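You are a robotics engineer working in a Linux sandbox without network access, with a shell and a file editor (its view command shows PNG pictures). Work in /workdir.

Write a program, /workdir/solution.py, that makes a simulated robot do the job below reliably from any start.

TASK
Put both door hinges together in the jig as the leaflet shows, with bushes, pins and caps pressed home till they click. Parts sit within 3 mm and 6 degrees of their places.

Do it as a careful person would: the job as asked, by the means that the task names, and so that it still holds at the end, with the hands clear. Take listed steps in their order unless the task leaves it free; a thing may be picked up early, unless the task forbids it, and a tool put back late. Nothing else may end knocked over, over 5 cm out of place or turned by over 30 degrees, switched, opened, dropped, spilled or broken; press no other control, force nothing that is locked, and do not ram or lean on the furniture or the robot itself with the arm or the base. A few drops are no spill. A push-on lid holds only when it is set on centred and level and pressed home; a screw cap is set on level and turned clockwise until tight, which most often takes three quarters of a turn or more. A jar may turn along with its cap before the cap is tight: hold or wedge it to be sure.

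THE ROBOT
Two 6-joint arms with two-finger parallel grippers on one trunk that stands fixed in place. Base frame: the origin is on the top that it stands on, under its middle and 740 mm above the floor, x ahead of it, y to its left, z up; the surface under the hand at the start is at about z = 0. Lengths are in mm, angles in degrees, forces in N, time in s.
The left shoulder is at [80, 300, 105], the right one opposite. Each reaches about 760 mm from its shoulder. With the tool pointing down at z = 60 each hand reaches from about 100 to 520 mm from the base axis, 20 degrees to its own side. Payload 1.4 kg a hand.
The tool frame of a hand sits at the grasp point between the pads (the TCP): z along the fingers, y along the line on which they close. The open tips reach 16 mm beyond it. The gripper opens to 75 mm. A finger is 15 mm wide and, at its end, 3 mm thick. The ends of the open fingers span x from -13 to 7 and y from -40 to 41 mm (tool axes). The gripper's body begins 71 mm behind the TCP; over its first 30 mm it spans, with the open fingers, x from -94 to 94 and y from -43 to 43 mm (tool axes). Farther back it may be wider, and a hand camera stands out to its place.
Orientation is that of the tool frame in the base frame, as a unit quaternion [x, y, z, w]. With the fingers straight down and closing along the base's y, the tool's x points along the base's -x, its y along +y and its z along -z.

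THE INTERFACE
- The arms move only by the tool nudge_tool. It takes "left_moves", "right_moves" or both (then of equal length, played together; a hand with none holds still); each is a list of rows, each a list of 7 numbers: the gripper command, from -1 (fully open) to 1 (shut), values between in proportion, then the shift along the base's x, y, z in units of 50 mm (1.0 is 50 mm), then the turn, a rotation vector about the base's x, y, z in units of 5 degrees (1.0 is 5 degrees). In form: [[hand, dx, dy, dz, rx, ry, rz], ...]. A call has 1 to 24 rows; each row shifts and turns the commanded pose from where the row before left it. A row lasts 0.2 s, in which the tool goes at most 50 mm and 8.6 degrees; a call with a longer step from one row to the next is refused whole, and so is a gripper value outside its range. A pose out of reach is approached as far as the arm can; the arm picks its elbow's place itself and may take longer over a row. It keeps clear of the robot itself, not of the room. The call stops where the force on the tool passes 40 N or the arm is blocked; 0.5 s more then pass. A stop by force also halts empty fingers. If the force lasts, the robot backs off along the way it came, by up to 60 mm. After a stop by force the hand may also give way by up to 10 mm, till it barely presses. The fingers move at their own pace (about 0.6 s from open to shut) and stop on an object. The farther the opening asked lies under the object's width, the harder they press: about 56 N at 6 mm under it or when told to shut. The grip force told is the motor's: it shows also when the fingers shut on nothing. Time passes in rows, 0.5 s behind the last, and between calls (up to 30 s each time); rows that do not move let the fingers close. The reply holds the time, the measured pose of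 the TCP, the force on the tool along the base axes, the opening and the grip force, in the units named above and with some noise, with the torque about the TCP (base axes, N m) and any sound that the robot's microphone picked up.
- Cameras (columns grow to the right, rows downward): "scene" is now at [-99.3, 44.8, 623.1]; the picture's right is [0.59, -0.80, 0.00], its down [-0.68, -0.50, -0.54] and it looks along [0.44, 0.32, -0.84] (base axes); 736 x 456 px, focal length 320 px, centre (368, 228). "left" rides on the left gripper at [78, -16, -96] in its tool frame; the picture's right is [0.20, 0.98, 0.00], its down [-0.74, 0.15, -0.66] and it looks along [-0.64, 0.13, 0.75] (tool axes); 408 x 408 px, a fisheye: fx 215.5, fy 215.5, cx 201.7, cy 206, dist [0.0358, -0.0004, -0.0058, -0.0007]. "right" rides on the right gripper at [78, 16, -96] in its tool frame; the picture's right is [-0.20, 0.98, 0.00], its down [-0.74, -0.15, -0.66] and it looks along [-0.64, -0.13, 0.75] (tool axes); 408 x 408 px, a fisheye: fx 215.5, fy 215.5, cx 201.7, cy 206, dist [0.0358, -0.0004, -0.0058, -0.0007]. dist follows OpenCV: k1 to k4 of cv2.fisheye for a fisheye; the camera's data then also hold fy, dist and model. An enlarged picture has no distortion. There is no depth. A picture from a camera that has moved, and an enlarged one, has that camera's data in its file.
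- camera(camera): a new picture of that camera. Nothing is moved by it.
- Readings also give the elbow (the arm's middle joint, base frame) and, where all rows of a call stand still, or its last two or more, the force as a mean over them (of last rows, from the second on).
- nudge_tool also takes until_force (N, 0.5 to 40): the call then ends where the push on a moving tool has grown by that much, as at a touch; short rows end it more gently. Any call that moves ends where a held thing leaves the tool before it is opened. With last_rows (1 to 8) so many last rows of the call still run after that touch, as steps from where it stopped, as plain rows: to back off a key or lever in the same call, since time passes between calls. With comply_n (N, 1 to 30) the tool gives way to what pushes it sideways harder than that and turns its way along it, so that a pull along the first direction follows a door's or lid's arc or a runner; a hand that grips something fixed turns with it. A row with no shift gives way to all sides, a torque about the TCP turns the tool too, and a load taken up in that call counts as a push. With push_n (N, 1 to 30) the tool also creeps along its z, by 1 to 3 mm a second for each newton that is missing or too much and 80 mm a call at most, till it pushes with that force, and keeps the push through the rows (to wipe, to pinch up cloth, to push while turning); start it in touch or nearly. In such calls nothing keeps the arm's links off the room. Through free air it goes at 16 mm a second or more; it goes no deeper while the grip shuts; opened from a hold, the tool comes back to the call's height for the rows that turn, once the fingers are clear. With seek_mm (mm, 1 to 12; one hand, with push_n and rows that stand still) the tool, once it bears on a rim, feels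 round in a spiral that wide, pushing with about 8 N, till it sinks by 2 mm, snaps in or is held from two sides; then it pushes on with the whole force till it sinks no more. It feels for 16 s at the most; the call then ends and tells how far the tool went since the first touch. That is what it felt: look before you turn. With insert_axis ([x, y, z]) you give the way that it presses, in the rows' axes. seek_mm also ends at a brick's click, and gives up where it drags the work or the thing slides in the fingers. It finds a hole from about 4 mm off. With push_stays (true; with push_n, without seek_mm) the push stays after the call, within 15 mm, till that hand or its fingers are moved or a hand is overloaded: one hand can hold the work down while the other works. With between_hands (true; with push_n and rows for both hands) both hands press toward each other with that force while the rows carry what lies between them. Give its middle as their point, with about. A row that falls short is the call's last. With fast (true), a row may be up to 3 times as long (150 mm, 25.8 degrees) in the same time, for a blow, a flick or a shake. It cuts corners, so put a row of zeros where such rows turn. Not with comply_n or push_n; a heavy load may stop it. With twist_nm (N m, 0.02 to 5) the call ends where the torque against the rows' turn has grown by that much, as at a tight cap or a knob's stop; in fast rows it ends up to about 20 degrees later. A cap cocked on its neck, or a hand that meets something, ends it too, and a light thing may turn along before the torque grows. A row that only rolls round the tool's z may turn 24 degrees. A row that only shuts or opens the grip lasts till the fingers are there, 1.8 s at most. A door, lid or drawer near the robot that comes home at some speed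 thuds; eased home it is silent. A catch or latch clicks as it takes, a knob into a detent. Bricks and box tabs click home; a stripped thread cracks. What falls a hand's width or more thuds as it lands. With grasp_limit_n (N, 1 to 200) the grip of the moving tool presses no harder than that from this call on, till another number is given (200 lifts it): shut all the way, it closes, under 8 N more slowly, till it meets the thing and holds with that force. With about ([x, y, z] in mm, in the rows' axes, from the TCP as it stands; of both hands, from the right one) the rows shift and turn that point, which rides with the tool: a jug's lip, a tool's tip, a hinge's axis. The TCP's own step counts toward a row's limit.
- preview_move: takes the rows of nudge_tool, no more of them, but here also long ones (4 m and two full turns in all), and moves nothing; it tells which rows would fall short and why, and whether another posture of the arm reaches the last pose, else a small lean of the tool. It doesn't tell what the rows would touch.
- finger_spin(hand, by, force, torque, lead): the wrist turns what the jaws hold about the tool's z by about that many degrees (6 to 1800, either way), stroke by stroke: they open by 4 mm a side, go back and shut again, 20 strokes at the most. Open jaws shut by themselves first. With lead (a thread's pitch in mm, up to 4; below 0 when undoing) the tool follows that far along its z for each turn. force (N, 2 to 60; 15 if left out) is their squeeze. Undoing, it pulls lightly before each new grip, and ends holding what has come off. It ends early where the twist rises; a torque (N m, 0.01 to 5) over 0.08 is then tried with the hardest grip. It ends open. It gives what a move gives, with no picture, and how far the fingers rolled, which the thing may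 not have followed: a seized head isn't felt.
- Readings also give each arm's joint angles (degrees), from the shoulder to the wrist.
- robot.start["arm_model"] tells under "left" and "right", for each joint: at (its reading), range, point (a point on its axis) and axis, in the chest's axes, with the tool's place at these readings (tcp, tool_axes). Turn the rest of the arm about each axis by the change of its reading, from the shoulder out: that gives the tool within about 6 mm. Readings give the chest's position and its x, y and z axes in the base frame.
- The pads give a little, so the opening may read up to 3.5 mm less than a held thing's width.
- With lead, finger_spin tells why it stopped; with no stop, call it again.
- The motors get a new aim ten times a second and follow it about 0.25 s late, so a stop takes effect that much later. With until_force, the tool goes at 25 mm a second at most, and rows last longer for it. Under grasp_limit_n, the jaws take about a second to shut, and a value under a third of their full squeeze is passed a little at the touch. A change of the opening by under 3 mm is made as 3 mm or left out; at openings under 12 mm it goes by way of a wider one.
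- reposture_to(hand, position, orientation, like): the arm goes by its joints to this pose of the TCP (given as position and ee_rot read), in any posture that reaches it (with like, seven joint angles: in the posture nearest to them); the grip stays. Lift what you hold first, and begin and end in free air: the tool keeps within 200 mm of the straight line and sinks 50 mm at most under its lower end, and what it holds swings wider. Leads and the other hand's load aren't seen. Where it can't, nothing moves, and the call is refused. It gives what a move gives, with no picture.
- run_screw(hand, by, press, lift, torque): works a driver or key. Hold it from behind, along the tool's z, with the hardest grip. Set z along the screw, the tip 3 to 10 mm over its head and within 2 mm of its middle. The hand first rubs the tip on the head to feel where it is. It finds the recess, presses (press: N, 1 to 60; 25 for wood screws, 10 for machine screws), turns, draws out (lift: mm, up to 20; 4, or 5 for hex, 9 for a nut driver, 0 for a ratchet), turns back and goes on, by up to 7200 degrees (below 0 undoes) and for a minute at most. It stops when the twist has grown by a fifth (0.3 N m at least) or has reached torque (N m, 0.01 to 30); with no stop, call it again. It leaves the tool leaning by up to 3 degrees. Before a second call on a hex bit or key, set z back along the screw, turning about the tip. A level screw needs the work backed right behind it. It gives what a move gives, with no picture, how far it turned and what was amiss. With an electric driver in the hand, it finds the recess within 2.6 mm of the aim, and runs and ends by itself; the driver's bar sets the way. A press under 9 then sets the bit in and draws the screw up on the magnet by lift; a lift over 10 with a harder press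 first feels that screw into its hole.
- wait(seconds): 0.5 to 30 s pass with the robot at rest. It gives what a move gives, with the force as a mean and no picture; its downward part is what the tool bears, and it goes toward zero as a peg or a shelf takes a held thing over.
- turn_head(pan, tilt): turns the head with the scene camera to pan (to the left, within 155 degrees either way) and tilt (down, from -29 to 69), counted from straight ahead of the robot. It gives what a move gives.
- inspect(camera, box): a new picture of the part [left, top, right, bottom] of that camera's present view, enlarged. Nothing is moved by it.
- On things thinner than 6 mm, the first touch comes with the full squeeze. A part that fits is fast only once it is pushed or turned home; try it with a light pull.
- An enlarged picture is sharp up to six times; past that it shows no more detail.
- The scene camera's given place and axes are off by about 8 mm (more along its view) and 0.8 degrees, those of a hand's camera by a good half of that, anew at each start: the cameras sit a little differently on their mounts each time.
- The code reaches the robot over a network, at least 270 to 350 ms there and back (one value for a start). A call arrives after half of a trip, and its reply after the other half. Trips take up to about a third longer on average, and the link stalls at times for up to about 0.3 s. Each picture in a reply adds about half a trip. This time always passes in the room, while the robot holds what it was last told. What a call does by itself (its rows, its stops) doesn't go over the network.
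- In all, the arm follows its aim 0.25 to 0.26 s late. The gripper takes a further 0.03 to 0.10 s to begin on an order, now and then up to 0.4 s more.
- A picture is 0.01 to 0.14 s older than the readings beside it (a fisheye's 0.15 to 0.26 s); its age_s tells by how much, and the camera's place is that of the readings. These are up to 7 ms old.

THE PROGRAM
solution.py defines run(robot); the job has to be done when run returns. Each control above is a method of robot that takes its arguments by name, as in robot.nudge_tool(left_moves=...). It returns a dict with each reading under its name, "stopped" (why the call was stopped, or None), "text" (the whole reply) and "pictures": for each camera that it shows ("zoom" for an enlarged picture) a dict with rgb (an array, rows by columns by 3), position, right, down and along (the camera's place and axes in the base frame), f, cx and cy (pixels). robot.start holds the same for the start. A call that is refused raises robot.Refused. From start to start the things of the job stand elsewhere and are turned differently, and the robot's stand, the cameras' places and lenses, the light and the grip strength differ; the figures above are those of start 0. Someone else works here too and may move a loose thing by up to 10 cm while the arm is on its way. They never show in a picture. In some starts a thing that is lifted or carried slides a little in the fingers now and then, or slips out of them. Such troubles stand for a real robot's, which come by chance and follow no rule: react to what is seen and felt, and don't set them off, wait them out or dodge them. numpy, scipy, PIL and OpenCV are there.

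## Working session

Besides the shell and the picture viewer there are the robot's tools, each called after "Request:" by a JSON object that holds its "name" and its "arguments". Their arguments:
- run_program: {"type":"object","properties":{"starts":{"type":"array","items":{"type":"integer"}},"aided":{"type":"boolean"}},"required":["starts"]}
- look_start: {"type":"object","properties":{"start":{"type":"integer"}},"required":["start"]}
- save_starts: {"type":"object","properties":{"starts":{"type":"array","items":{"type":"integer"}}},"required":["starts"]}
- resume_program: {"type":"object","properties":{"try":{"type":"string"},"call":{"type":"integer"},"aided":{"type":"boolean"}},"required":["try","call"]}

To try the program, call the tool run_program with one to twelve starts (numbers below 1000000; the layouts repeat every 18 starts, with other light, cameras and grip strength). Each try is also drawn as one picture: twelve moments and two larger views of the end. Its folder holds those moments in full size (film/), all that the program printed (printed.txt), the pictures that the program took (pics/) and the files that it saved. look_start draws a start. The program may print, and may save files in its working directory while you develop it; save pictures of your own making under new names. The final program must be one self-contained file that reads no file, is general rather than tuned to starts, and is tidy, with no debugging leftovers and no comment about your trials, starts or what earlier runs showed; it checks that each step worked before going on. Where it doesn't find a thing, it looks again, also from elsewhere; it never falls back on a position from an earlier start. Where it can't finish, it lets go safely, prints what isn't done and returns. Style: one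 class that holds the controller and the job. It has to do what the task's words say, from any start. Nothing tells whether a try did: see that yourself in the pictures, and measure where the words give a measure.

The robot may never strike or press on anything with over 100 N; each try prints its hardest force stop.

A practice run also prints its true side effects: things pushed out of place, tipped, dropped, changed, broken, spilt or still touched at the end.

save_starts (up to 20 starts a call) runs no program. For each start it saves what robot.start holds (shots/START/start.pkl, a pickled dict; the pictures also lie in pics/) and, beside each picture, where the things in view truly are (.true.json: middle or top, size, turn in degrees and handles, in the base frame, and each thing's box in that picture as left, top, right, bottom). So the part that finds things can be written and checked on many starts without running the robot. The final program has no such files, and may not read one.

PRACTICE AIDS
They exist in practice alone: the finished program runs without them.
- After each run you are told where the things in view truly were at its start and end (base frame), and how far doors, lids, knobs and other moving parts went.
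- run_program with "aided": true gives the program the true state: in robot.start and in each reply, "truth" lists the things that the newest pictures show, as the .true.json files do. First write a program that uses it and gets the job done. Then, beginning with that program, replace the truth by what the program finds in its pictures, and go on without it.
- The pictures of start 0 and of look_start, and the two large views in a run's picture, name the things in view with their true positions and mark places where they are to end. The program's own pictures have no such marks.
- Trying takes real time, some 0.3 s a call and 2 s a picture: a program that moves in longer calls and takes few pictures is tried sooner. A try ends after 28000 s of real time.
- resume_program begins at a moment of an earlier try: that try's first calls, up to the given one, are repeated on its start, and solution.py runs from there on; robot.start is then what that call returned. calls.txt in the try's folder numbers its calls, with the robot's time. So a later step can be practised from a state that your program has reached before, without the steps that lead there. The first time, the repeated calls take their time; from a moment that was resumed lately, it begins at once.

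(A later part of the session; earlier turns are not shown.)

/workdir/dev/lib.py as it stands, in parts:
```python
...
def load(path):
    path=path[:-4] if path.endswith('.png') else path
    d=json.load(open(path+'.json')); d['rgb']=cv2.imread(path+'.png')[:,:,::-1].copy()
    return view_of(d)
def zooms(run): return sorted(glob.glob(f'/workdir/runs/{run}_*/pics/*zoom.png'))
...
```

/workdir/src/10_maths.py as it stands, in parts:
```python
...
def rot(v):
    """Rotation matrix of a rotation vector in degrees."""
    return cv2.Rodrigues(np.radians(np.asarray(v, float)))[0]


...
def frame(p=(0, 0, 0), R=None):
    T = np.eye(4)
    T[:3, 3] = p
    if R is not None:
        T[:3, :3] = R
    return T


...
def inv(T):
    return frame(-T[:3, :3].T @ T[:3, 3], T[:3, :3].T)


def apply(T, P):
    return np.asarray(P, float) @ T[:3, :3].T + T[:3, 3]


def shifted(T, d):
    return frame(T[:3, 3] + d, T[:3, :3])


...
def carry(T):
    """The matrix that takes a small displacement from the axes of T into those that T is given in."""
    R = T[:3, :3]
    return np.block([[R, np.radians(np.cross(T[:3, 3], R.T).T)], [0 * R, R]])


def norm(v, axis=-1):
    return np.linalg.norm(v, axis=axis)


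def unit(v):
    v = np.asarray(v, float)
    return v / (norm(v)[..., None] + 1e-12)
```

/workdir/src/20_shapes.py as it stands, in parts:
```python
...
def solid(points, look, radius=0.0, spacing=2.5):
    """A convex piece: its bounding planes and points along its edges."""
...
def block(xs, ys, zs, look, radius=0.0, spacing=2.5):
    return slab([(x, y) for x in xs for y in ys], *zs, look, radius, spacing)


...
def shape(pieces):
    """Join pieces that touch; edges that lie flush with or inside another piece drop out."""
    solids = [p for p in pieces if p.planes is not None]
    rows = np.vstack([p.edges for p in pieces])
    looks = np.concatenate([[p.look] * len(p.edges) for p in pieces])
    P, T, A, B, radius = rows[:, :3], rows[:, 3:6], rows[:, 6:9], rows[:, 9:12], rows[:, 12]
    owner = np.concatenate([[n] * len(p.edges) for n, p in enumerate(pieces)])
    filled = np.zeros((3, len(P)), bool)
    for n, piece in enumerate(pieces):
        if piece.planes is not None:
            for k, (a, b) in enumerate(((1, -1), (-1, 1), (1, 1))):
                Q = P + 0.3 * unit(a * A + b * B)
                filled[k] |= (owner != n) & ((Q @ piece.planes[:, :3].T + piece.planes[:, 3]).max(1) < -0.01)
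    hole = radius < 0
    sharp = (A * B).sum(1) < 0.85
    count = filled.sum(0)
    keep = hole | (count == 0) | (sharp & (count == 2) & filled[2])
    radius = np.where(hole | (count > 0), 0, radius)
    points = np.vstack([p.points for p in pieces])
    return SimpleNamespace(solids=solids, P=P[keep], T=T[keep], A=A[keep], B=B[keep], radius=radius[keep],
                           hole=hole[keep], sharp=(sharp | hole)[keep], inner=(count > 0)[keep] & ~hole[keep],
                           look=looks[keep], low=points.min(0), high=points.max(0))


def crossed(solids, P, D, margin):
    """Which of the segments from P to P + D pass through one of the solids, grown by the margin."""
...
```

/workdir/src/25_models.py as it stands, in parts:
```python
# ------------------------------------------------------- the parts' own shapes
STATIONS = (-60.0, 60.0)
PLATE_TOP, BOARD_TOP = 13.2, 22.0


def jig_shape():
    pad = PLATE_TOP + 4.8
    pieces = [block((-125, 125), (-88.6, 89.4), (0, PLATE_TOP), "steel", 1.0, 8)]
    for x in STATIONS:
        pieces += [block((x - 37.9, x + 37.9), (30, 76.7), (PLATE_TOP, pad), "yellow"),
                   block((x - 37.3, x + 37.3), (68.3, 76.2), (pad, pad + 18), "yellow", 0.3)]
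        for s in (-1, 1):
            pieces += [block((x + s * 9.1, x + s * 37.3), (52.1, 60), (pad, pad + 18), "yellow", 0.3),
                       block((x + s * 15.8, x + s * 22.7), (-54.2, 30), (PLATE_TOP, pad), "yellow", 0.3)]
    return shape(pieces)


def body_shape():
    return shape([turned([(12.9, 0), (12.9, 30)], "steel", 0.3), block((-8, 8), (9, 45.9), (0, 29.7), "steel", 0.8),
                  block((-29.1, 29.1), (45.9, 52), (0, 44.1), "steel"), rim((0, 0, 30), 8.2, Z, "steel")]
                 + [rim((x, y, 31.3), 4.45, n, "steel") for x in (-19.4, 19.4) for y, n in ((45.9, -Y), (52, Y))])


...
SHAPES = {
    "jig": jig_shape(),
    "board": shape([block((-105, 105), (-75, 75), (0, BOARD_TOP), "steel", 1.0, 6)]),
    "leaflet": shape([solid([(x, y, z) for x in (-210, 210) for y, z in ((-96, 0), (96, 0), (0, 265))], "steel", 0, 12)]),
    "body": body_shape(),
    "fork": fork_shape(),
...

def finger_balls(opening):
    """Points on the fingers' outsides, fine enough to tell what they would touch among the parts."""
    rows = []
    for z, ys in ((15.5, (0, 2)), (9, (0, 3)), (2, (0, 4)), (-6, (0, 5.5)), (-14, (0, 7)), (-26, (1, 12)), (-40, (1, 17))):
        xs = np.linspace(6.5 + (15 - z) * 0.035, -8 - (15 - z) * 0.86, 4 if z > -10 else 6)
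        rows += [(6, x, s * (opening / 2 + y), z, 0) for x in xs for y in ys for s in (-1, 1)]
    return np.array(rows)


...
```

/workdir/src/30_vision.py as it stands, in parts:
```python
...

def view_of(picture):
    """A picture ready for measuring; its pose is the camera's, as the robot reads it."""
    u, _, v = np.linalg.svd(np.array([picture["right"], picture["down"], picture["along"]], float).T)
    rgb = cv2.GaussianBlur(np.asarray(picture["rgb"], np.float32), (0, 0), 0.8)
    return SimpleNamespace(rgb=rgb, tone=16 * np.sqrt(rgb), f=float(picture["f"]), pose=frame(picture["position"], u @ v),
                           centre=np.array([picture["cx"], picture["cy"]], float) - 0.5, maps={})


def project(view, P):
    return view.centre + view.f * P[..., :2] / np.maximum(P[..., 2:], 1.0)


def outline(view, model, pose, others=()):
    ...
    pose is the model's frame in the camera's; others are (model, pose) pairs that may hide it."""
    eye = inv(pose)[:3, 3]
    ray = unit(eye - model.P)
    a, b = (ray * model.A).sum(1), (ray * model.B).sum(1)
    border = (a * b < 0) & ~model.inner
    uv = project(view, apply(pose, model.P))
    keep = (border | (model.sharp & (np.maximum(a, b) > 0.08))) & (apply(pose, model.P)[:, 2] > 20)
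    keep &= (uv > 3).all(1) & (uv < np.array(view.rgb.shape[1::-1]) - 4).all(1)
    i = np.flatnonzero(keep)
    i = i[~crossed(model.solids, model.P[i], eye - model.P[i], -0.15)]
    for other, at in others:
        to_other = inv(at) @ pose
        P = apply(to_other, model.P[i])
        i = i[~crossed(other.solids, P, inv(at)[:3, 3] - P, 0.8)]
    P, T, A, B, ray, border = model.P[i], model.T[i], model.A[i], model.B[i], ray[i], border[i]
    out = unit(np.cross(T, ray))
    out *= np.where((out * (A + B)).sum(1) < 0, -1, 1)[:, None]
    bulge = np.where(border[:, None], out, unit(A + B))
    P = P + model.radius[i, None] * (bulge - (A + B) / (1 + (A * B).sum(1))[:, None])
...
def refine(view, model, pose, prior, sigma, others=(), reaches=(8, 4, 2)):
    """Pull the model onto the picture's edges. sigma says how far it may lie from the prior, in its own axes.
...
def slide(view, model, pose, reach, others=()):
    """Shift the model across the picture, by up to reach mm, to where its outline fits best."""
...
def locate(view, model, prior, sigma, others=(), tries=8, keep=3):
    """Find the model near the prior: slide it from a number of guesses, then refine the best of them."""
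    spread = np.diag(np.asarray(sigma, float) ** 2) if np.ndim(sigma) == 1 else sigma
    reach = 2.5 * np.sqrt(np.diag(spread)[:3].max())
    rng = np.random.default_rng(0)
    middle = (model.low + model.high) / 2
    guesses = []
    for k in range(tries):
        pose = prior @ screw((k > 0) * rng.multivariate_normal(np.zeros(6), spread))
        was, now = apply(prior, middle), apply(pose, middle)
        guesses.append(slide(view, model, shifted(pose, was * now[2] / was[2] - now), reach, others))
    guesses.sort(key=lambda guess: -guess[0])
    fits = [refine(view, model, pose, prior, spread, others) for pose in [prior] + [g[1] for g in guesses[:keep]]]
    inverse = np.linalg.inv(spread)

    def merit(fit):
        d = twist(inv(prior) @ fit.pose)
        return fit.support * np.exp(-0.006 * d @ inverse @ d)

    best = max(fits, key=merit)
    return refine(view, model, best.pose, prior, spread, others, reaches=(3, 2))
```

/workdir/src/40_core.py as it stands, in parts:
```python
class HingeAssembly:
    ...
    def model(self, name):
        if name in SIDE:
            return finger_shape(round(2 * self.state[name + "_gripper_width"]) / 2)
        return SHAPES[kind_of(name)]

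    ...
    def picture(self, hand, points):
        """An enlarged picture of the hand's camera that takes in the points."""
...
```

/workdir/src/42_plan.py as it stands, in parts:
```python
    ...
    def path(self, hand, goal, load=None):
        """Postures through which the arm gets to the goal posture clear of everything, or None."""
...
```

```bash
cd /workdir; cp -r src src_old; python3 - <<'EOF'
import re
p='src/25_models.py'; s=open(p).read()
a=s.index('STATIONS'); b=s.index('def body_shape')
s=s[:a]+'''STATIONS = (-60.0, 60.0)
PLATE_TOP, PAD_TOP, BOARD_TOP = 12.0, 18.0, 22.0


def jig_shape():
    pieces = [block((-124.1, 124.1), (-88.8, 89.7), (0, PLATE_TOP), "steel", 1.0, 8)]
    for x in STATIONS:
        pieces += [block((x - 37.8, x + 37.8), (30, 76.9), (PLATE_TOP + 1.2, PAD_TOP), "yellow"),
                   block((x - 37.1, x + 37.1), (68.0, 76.5), (PAD_TOP, 35.5), "yellow", 0.3)]
        for s in (-1, 1):
            pieces += [block((x + s * 9.1, x + s * 37.1), (52.0, 60.3), (PAD_TOP, 35.5), "yellow", 0.3),
                       block((x + s * 15.8, x + s * 22.7), (-54.3, 30), (PLATE_TOP + 1.2, PAD_TOP), "yellow", 0.3)]
    return shape(pieces)


'''+s[b:]
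open(p,'w').write(s)
EOF
cat dev/m_jig2.py; cat dev/m_leaf.py | head -30; python3 - <<'EOF'
import pickle,sys
sys.path.insert(0,'/workdir/dev')
from lib import *
L=pickle.load(open('/workdir/dev/layouts.pkl','rb'))
for s in range(18):
    print(s,L[s]['jig'],[(t['name'],t['centre'],t['size'],t['yaw']) for t in L[s]['things'] if t['name'] not in('body leaf','forked door leaf','stop roller','hinge bush','hinge pin','roller cap')])
EOF
```

```text
from lib import *
def make(q):
    S=[block((-q['X'],q['X']),(q['px'],q['py']),(0,12),'steel',1.0,8)]
    for c in (-60,60):
        S+=[block((c-q['P'],c+q['P']),(q['p0'],q['p1']),(q['pl'],18),'yellow',.1),block((c-q['W'],c+q['W']),(q['b0'],q['b1']),(18,q['bz']),'yellow',.3)]
        for s in (-1,1):
            S+=[block((c+s*q['g'],c+s*q['W']),(q['f0'],q['f1']),(18,q['bz']),'yellow',.3),block((c+s*q['r0'],c+s*q['r1']),(q['ry'],q['p0']),(q['pl'],q['rz']),'yellow',.3)]
    return shape(S)
par=dict(X=125,pl=12.5,px=-88.6,py=89.4,W=37.3,P=37.9,p0=30,p1=76.7,b0=68.3,b1=76.2,bz=36,g=9.1,f0=52.1,f1=60,r0=15.8,r1=22.7,ry=-54.2,rz=17.6)
V=[];P=[];O=[]
for run,calls in (('016',(4,6,11,13,25,29)),('017',(4,6,11,13,25,33,53,93,97)),('018',(254,273))):
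    d,log,notes=rlog(run); idx=[i for i,(n,k,r) in enumerate(log) if n in('inspect','camera')]
    fs=[f for f in sorted(glob.glob(d+'/pics/*.png'),key=lambda f:int(f.split('/')[-1].split('_')[0])) if not f.split('/')[-1].startswith('000')]
    for i,f in zip(idx,fs):
        N=[n for n in notes if n[0]==i and n[2]=='jig']
        if i in calls and N:
            n=N[0]; V.append(load(f)); P.append(n[4]@frame((0,0,-3.2 if run=='016' else 0)))
            O.append([(SHAPES[kind_of(k)],T) for k,T in n[6].items() if kind_of(k) in('body','fork','bush')]+[(finger_shape(round(2*n[7])/2),n[6][n[8].split()[0]])])
print(len(V))
par,P=shapefit(V,make,par,[k for k in par if k!='p0'],P,rounds=(4,3,3,2,2,2),others=O)
m=make(par); sheet([overlay(V[i],[(m,P[i])]+O[i][-1:],2) for i in (0,3,4,12)],'view/a.png',2)
from lib import *
def body(q):
    return shape([turned([(q['r'],0),(q['r'],30)],'steel',q['rk']),block((-q['n'],q['n']),(9,q['y0']),(q['nz0'],q['nz']),'steel',q['rr']),block((-29,29),(q['y0'],q['y1']),(0,44),'steel',q['rr']),
      rim((0,0,30),q['rh'],Z,'steel')]+[rim((s*q['hx'],y,q['hz']),q['hr'],n,'steel') for s in(-1,1) for y,n in((q['y0'],-Y),(q['y1'],Y))])
def fork(q):
    a=np.radians([0,22.5,45,67.5,90]); c=q['c']; w=q['w']
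    o=[(s*(w-c+c*np.cos(t)),q['tip']-c+c*np.sin(t)) for s in(-1,1) for t in a]+[(-w,q['y1']),(w,q['y1'])]
    return shape([slab(o,0,q['t0'],'dark',q['rr']),slab(o,q['t1'],44,'dark',q['rr']),block((-w,w),(q['y0'],q['y1']),(0,44),'dark',q['rr'])]+[block((s*w,s*29),(q['y0'],q['y1']),(q['z0'],q['z1']),'dark',q['rr']) for s in(-1,1)]+
      [turned([(q['rs'],44),(q['rs'],64.4),(q['rs']-.6,65)],'steel',0,(0,q['sy']),1.0),rim((0,0,44),q['rh'],Z,'dark'),rim((0,0,q['t0']),q['rh'],Z,'dark')]+[rim((s*q['hx'],y,q['hz']),q['hr'],n,'dark') for s in(-1,1) for y,n in((q['y0'],-Y),(q['y1'],Y))])
th=pickle.load(open('layouts.pkl','rb'))[1]['things']; print([(t['name'],t['centre'],t['yaw'],t['size']) for t in th if 'leaf' in t['name']])
ims=[]
for mk,par,free,fs,name,off in [(body,dict(r=12.9,rk=.3,n=7.2,nz0=0,nz=29.7,y0=45.8,y1=51.9,rr=.5,rh=8.25,hx=19.3,hz=31.4,hr=4.6),'r n nz y0 y1 rh hx hz hr rr'.split(),zooms('008')[:8],'body leaf',-19.5),
   (fork,dict(c=8,w=15,tip=14,y0=-50.2,y1=-45.2,t0=5,t1=39,z0=8.4,z1=44,rr=.4,rs=4,sy=-28.2,rh=6.15,hx=21,hz=26.2,hr=4.3),'c w tip y0 y1 t0 t1 z0 rs sy rh hx hz hr rr'.split(),zooms('007')[7:13]+[zooms('008')[8],zooms('008')[11]],'forked door leaf',18)]:
    V=[];F=[];Ws=[];m=mk(par)
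    for f in fs:
        v=load(f); best=None
        for t in th:
            if t['name']==name:
                W=flat(*t['centre'][:2],0,t['yaw'])@frame((0,off,0)); g=locate(v,m,inv(v.pose)@W,(10,10,8,3,3,4),tries=12)
                if best is None or g.support>best[0].support: best=(g,W)
        print(f[-12:],'%.2f'%best[0].found,twist(inv(best[1])@v.pose@best[0].pose))
        if best[0].found>.35: V.append(v);F.append(best[0].pose)
    par,P=shapefit(V,mk,par,free,F,rounds=(4,4,3,3,2,2))
    print(['%.2f'%refine(v,mk(par),T,T,(9,)*6,reaches=(2,)).found for v,T in zip(V,P)])
    ims+=[overlay(v,[(mk(par),T)],1,.55) for v,T in zip(V,P)]
sheet(ims,'view/a.png',4)
0 (np.int64(218), np.int64(287), 87) [('hinge parts board', [307.0, 569.0, 15.0], [210.0, 150.0, 30.0], 91.0)]
1 (np.int64(176), np.int64(-40), 270) [('hinge parts board', [257.0, -362.0, 15.0], [210.0, 150.0, 30.0], -60.0), ('leaflet', [510.0, -56.0, 133.0], [420.0, 193.0, 265.0], -95.0), ('work gloves', [549.0, -512.0, 13.0], [270.0, 161.0, 26.0], -98.0)]
2 (np.int64(236), np.int64(293), 87) [('hinge parts board', [145.0, 591.0, 15.0], [210.0, 150.0, 30.0], 55.0)]
3 (np.int64(143), np.int64(-199), 315) [('hinge parts board', [333.0, -479.0, 15.0], [210.0, 150.0, 30.0], -35.0), ('leaflet', [341.0, 90.0, 133.0], [420.0, 193.0, 265.0], -37.0)]
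4 (np.int64(191), np.int64(-154), 267) [('leaflet', [532.0, -132.0, 133.0], [420.0, 193.0, 265.0], -99.0), ('hinge parts board', [194.0, -485.0, 15.0], [210.0, 150.0, 30.0], -59.0), ('work gloves', [549.0, -612.0, 13.0], [270.0, 161.0, 26.0], -98.0)]
5 (np.int64(242), np.int64(302), 87) [('hinge parts board', [128.0, 577.0, 15.0], [210.0, 150.0, 30.0], 87.0)]
6 (np.int64(209), np.int64(-184), 315) [('hinge parts board', [380.0, -481.0, 15.0], [210.0, 150.0, 30.0], -72.0), ('leaflet', [523.0, -7.0, 133.0], [420.0, 193.0, 265.0], -39.0)]
7 (np.int64(206), np.int64(311), 90) [('hinge parts board', [139.0, 609.0, 15.0], [210.0, 150.0, 30.0], 123.0)]
8 (np.int64(113), np.int64(-199), 273) [('leaflet', [486.0, -148.0, 133.0], [420.0, 193.0, 265.0], -83.0), ('hinge parts board', [155.0, -496.0, 15.0], [210.0, 150.0, 30.0], -103.0), ('work gloves', [499.0, -662.0, 13.0], [270.0, 161.0, 26.0], -98.0)]
9 (np.int64(224), np.int64(302), 87) [('hinge parts board', [269.0, 580.0, 15.0], [210.0, 150.0, 30.0], 75.0)]
10 (np.int64(161), np.int64(-187), 315) [('hinge parts board', [353.0, -436.0, 15.0], [210.0, 150.0, 30.0], -20.0), ('leaflet', [420.0, 4.0, 133.0], [420.0, 193.0, 265.0], -47.0)]
11 (np.int64(218), np.int64(296), 87) [('hinge parts board', [357.0, 598.0, 15.0], [210.0, 150.0, 30.0], 96.0), ('work gloves', [-149.0, 762.0, 13.0], [270.0, 161.0, 26.0], 82.0), ('leaflet', [-155.0, 385.0, 133.0], [420.0, 193.0, 265.0], 91.0)]
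12 (np.int64(122), np.int64(185), 273) [('work gloves', [499.0, -262.0, 13.0], [270.0, 161.0, 26.0], -98.0), ('leaflet', [477.0, 322.0, 133.0], [420.0, 193.0, 265.0], -97.0), ('hinge parts board', [236.0, -86.0, 15.0], [210.0, 150.0, 30.0], -85.0), ('pencil', [530.0, -700.0, 4.0], [172.0, 8.0, 8.0], -76.0)]
13 (np.int64(239), np.int64(-253), 90) [('hinge parts board', [242.0, 52.0, 15.0], [210.0, 150.0, 30.0], 92.0)]
14 (np.int64(224), np.int64(302), 93) [('hinge parts board', [192.0, 625.0, 15.0], [210.0, 150.0, 30.0], 84.0)]
15 (np.int64(179), np.int64(-151), 267) [('hinge parts board', [236.0, -437.0, 15.0], [210.0, 150.0, 30.0], -72.0), ('work gloves', [549.0, -612.0, 13.0], [270.0, 161.0, 26.0], -98.0)]
16 (np.int64(215), np.int64(311), 93) [('hinge parts board', [206.0, 592.0, 15.0], [210.0, 150.0, 30.0], 86.0)]
17 (np.int64(233), np.int64(-181), 315) [('leaflet', [514.0, 8.0, 133.0], [420.0, 193.0, 265.0], -42.0), ('hinge parts board', [454.0, -428.0, 15.0], [210.0, 150.0, 30.0], -49.0)]
```

```bash
cd /workdir; python3 - <<'EOF'
p='src/25_models.py'; s=open(p).read()
a=s.index('def finger_balls')
s=s[:a]+'''def finger_gap(P, opening, spare=0.0):
    """How far points in the tool frame lie outside the fingers, whose outsides are grown by spare."""
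    x, y, back = P[..., 0], np.abs(P[..., 1]) - opening / 2, 16 - P[..., 2]
    outside = np.maximum(np.maximum(0.96 * (y - 2.6 - 0.3 * back), x - 6.3 - 0.035 * back), -0.7 * (x + 7.5 + 1.03 * back))
    return np.maximum(np.maximum(outside - spare, -y), np.maximum(-back, back - 75))


def finger_tips(opening):
    return np.array([(6, x, s * (opening / 2 + y), 16, 0) for x in (-7.5, 6.3) for y in (0, 2.6) for s in (-1, 1)])


@lru_cache(maxsize=None)
def rests(kind):
    """The poses in which the part can lie on a level top with its middle over the origin, the upright one first."""
    points = np.vstack([piece.points for piece in SHAPES[kind].solids])
    middle = SHAPES[kind].middle
    planes = np.unique(ConvexHull(points).equations.round(4), axis=0)
    heights = -planes[:, :3] @ middle - planes[:, 3]
    stable = ((middle + heights[:, None] * planes[:, :3]) @ planes[:, :3].T + planes[:, 3]).max(1) < 0.05
    poses = {}
    for normal, height in sorted(zip(planes[stable, :3], heights[stable]), key=lambda face: face[0][2]):
        if kind in ROUND:
            normal = np.array([norm(normal[:2]), 0, normal[2]])
        R = rot(unit(np.cross(normal, -Z) + 1e-6 * Y) * np.degrees(np.arccos(np.clip(-normal[2], -1, 1))))
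        poses.setdefault(tuple(np.round(normal * 4)), frame(height * Z - R @ middle, R))
    return list(poses.values())


# Where a part is pinched: the point between the pads, the line they close on (None: any line across a round part),
# the part's width there, and how much less such a grip is liked.
PINCHES = {
    "body": [((0, 29, 23), 0, 16, 0), ((0, 22, 24), 0, 16, 1), ((0, 35, 26.5), 0, 16, 2), ((0, 49, 38.5), 90, 6.1, 4),
             ((0, 0, 20), None, 25.8, 8)],
    "fork": [((0, -24, 39), 0, 30, 0), ((0, -17, 39), 0, 30, 1), ((0, -28.1, 55), None, 8, 8)],
    "bush": [((0, 0, 27.3), None, 22, 0)],
    "pin": [((0, 0, 51), None, 18, 0)],
    "roller": [((0, 0, 9), None, 24, 0)],
    "cap": [((0, 0, 8.5), None, 16, 0)],
}
PAD = np.array([-1.5, 0, 9.0])  # that point in the tool frame
ROUND = ("bush", "pin", "roller", "cap")
'''
s=s.replace('''"leaflet": shape([solid([(x, y, z) for x in (-210, 210) for y, z in ((-96, 0), (96, 0), (0, 265))], "steel", 0, 12)]),''','''"leaflet": shape([solid([(x, y, z) for x in (-210, 210) for y, z in ((-96, 0), (96, 0), (0, 265))], "steel", 0, 12)]),''')
open(p,'w').write(s)

p='src/20_shapes.py'; s=open(p).read()
s=s.replace('''    points = np.vstack([p.points for p in pieces])
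    return''','''    points = np.vstack([p.points for p in pieces])
    low, high = points.min(0), points.max(0)
    dots = P[keep][np.unique(np.round(P[keep] / 3), axis=0, return_index=True)[1]]
    return''').replace("look=looks[keep], low=points.min(0), high=points.max(0))","look=looks[keep], low=low, high=high, middle=(low + high) / 2, size=norm(high - low), dots=dots)")
open(p,'w').write(s)

p='src/30_vision.py'; s=open(p).read()
a=s.index('def view_of'); b=s.index('def project')
s=s[:a]+'''def view_of(rgb, f, centre, depth):
    """A picture ready for measuring. depth tells how far away the robot is where it shows."""
    return SimpleNamespace(rgb=rgb, tone=16 * np.sqrt(rgb), f=f, centre=centre, depth=depth, maps={})


def shrunk(view, scale):
    rgb, depth = (cv2.resize(image, None, fx=scale, fy=scale, interpolation=way)
                  for image, way in ((view.rgb, cv2.INTER_AREA), (view.depth, cv2.INTER_NEAREST)))
    return view_of(cv2.GaussianBlur(rgb, (0, 0), 0.5), view.f * scale, (view.centre + 0.5) * scale - 0.5, depth)


'''+s[b:]
s=s.replace('''    i = np.flatnonzero(keep)
    i = i[~crossed(model.solids''','''    i = np.flatnonzero(keep)
    i = i[view.depth[uv[i, 1].astype(int), uv[i, 0].astype(int)] > apply(pose, model.P[i])[:, 2]]
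    i = i[~crossed(model.solids''')
s=s.replace("    middle = (model.low + model.high) / 2\n","").replace("apply(prior, middle), apply(pose, middle)","apply(prior, model.middle), apply(pose, model.middle)")
s+='''

def search(view, camera, model, poses, reach, others=(), lean=1.0):
    """The best fit of the model among level poses, each of which may be off by the reach. Poses are in the base frame."""
    eye, distance = camera[:3, 3], norm(apply(poses[0], model.middle) - camera[:3, 3])
    small = shrunk(view, min(1.0, 130 * distance / model.size / view.f))
    guesses = []
    for pose in poses:
        score, moved = slide(small, model, inv(camera) @ pose, reach, others)
        was, ray = apply(pose, model.middle), apply(camera @ moved, model.middle) - eye
        guesses.append((score, shifted(pose, eye + ray * (was[2] - eye[2]) / ray[2] - was)))
    guesses.sort(key=lambda guess: -guess[0])
    fits = []
    for _, pose in guesses[:6]:
        A = carry(inv(pose) @ frame(apply(pose, model.middle)))
        spread = A @ np.diag(np.array([reach, reach, 0.015 * distance, lean, lean, 10]) ** 2) @ A.T
        prior = inv(camera) @ pose
        fit = refine(small, model, prior, prior, spread, others, (6, 4, 2))
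        fits.append(refine(view, model, fit.pose, prior, spread, others, (5, 3, 2)))
        fits[-1].spread = np.linalg.inv(np.linalg.inv(spread) + fits[-1].information / 4)
    return max(fits, key=lambda fit: fit.support * fit.found)
'''
open(p,'w').write(s)
p='dev/lib.py'; s=open(p).read()
s=s.replace("    return view_of(d)","""    return mkview(d)
def mkview(picture):
    u, _, v = np.linalg.svd(np.array([picture["right"], picture["down"], picture["along"]], float).T)
    rgb = cv2.GaussianBlur(np.asarray(picture["rgb"], np.float32), (0, 0), 0.8)
    V=view_of(rgb,float(picture['f']),np.array([picture["cx"], picture["cy"]], float) - 0.5,np.full(rgb.shape[:2],1e6,np.float32)); V.pose=frame(picture["position"], u @ v); return V""")
open(p,'w').write(s)
EOF
cd dev; python3 -c "
from lib import *
for k in ('body','fork','bush','pin','roller','cap','jig','board','leaflet'):
    print(k,len(SHAPES[k].P),len(SHAPES[k].dots),[(T[2,:3].round(2),round(apply(T,SHAPES[k].middle)[2],1)) for T in rests(k)])
"
```

```text
body 989 480 [(array([0., 0., 1.]), np.float64(22.0)), (array([0.95, 0.32, 0.  ]), np.float64(19.2)), (array([-0., -1.,  0.]), np.float64(32.5)), (array([-0.95,  0.32,  0.  ]), np.float64(19.2)), (array([-0.  ,  0.23, -0.97]), np.float64(15.3))]
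fork 1018 485 [(array([0., 0., 1.]), np.float64(32.5)), (array([0.51, 0.  , 0.86]), np.float64(35.6)), (array([-0.51,  0.  ,  0.86]), np.float64(35.6)), (array([ 0.97, -0.26,  0.  ]), np.float64(20.9)), (array([-0.,  1.,  0.]), np.float64(32.0)), (array([-0., -1.,  0.]), np.float64(32.0)), (array([-0.97, -0.26,  0.  ]), np.float64(20.9)), (array([-0.  ,  0.75, -0.66]), np.float64(31.6)), (array([ 0.7 , -0.19, -0.69]), np.float64(23.1)), (array([-0.7 , -0.19, -0.69]), np.float64(23.1)), (array([ 0.25,  0.54, -0.81]), np.float64(33.6)), (array([-0.25,  0.54, -0.81]), np.float64(33.6)), (array([ 0.29, -0.41, -0.87]), np.float64(25.7)), (array([-0.29, -0.41, -0.87]), np.float64(25.7)), (array([ 0.2 , -0.43, -0.88]), np.float64(25.8)), (array([-0.2 , -0.43, -0.88]), np.float64(25.8)), (array([-0.  , -0.48, -0.88]), np.float64(25.4))]
bush 888 160 [(array([0., 0., 1.]), np.float64(14.2)), (array([-0.99,  0.  ,  0.15]), np.float64(9.0)), (array([-0.,  0., -1.]), np.float64(14.2))]
pin 1512 336 [(array([0., 0., 1.]), np.float64(27.0)), (array([-1.  ,  0.  ,  0.09]), np.float64(7.3)), (array([-0.,  0., -1.]), np.float64(27.0))]
roller 380 148 [(array([0., 0., 1.]), np.float64(6.0)), (array([-1.,  0.,  0.]), np.float64(11.9)), (array([-0.,  0., -1.]), np.float64(6.1))]
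cap 324 104 [(array([0., 0., 1.]), np.float64(5.9)), (array([-1.  ,  0.  ,  0.01]), np.float64(7.9)), (array([-0.,  0., -1.]), np.float64(5.9))]
jig 1792 1494 [(array([0., 0., 1.]), np.float64(17.8)), (array([-0.  ,  0.16, -0.99]), np.float64(9.1))]
board 252 252 [(array([0., 0., 1.]), np.float64(11.0)), (array([1., 0., 0.]), np.float64(105.0)), (array([-0.,  1.,  0.]), np.float64(75.0)), (array([-0., -1.,  0.]), np.float64(75.0)), (array([-1.,  0.,  0.]), np.float64(105.0)), (array([-0.,  0., -1.]), np.float64(11.0))]
leaflet 229 229 [(array([0., 0., 1.]), np.float64(132.5)), (array([1., 0., 0.]), np.float64(210.0)), (array([-1.,  0.,  0.]), np.float64(210.0)), (array([-0.  ,  0.94, -0.34]), np.float64(45.1)), (array([-0.  , -0.94, -0.34]), np.float64(45.1))]
```

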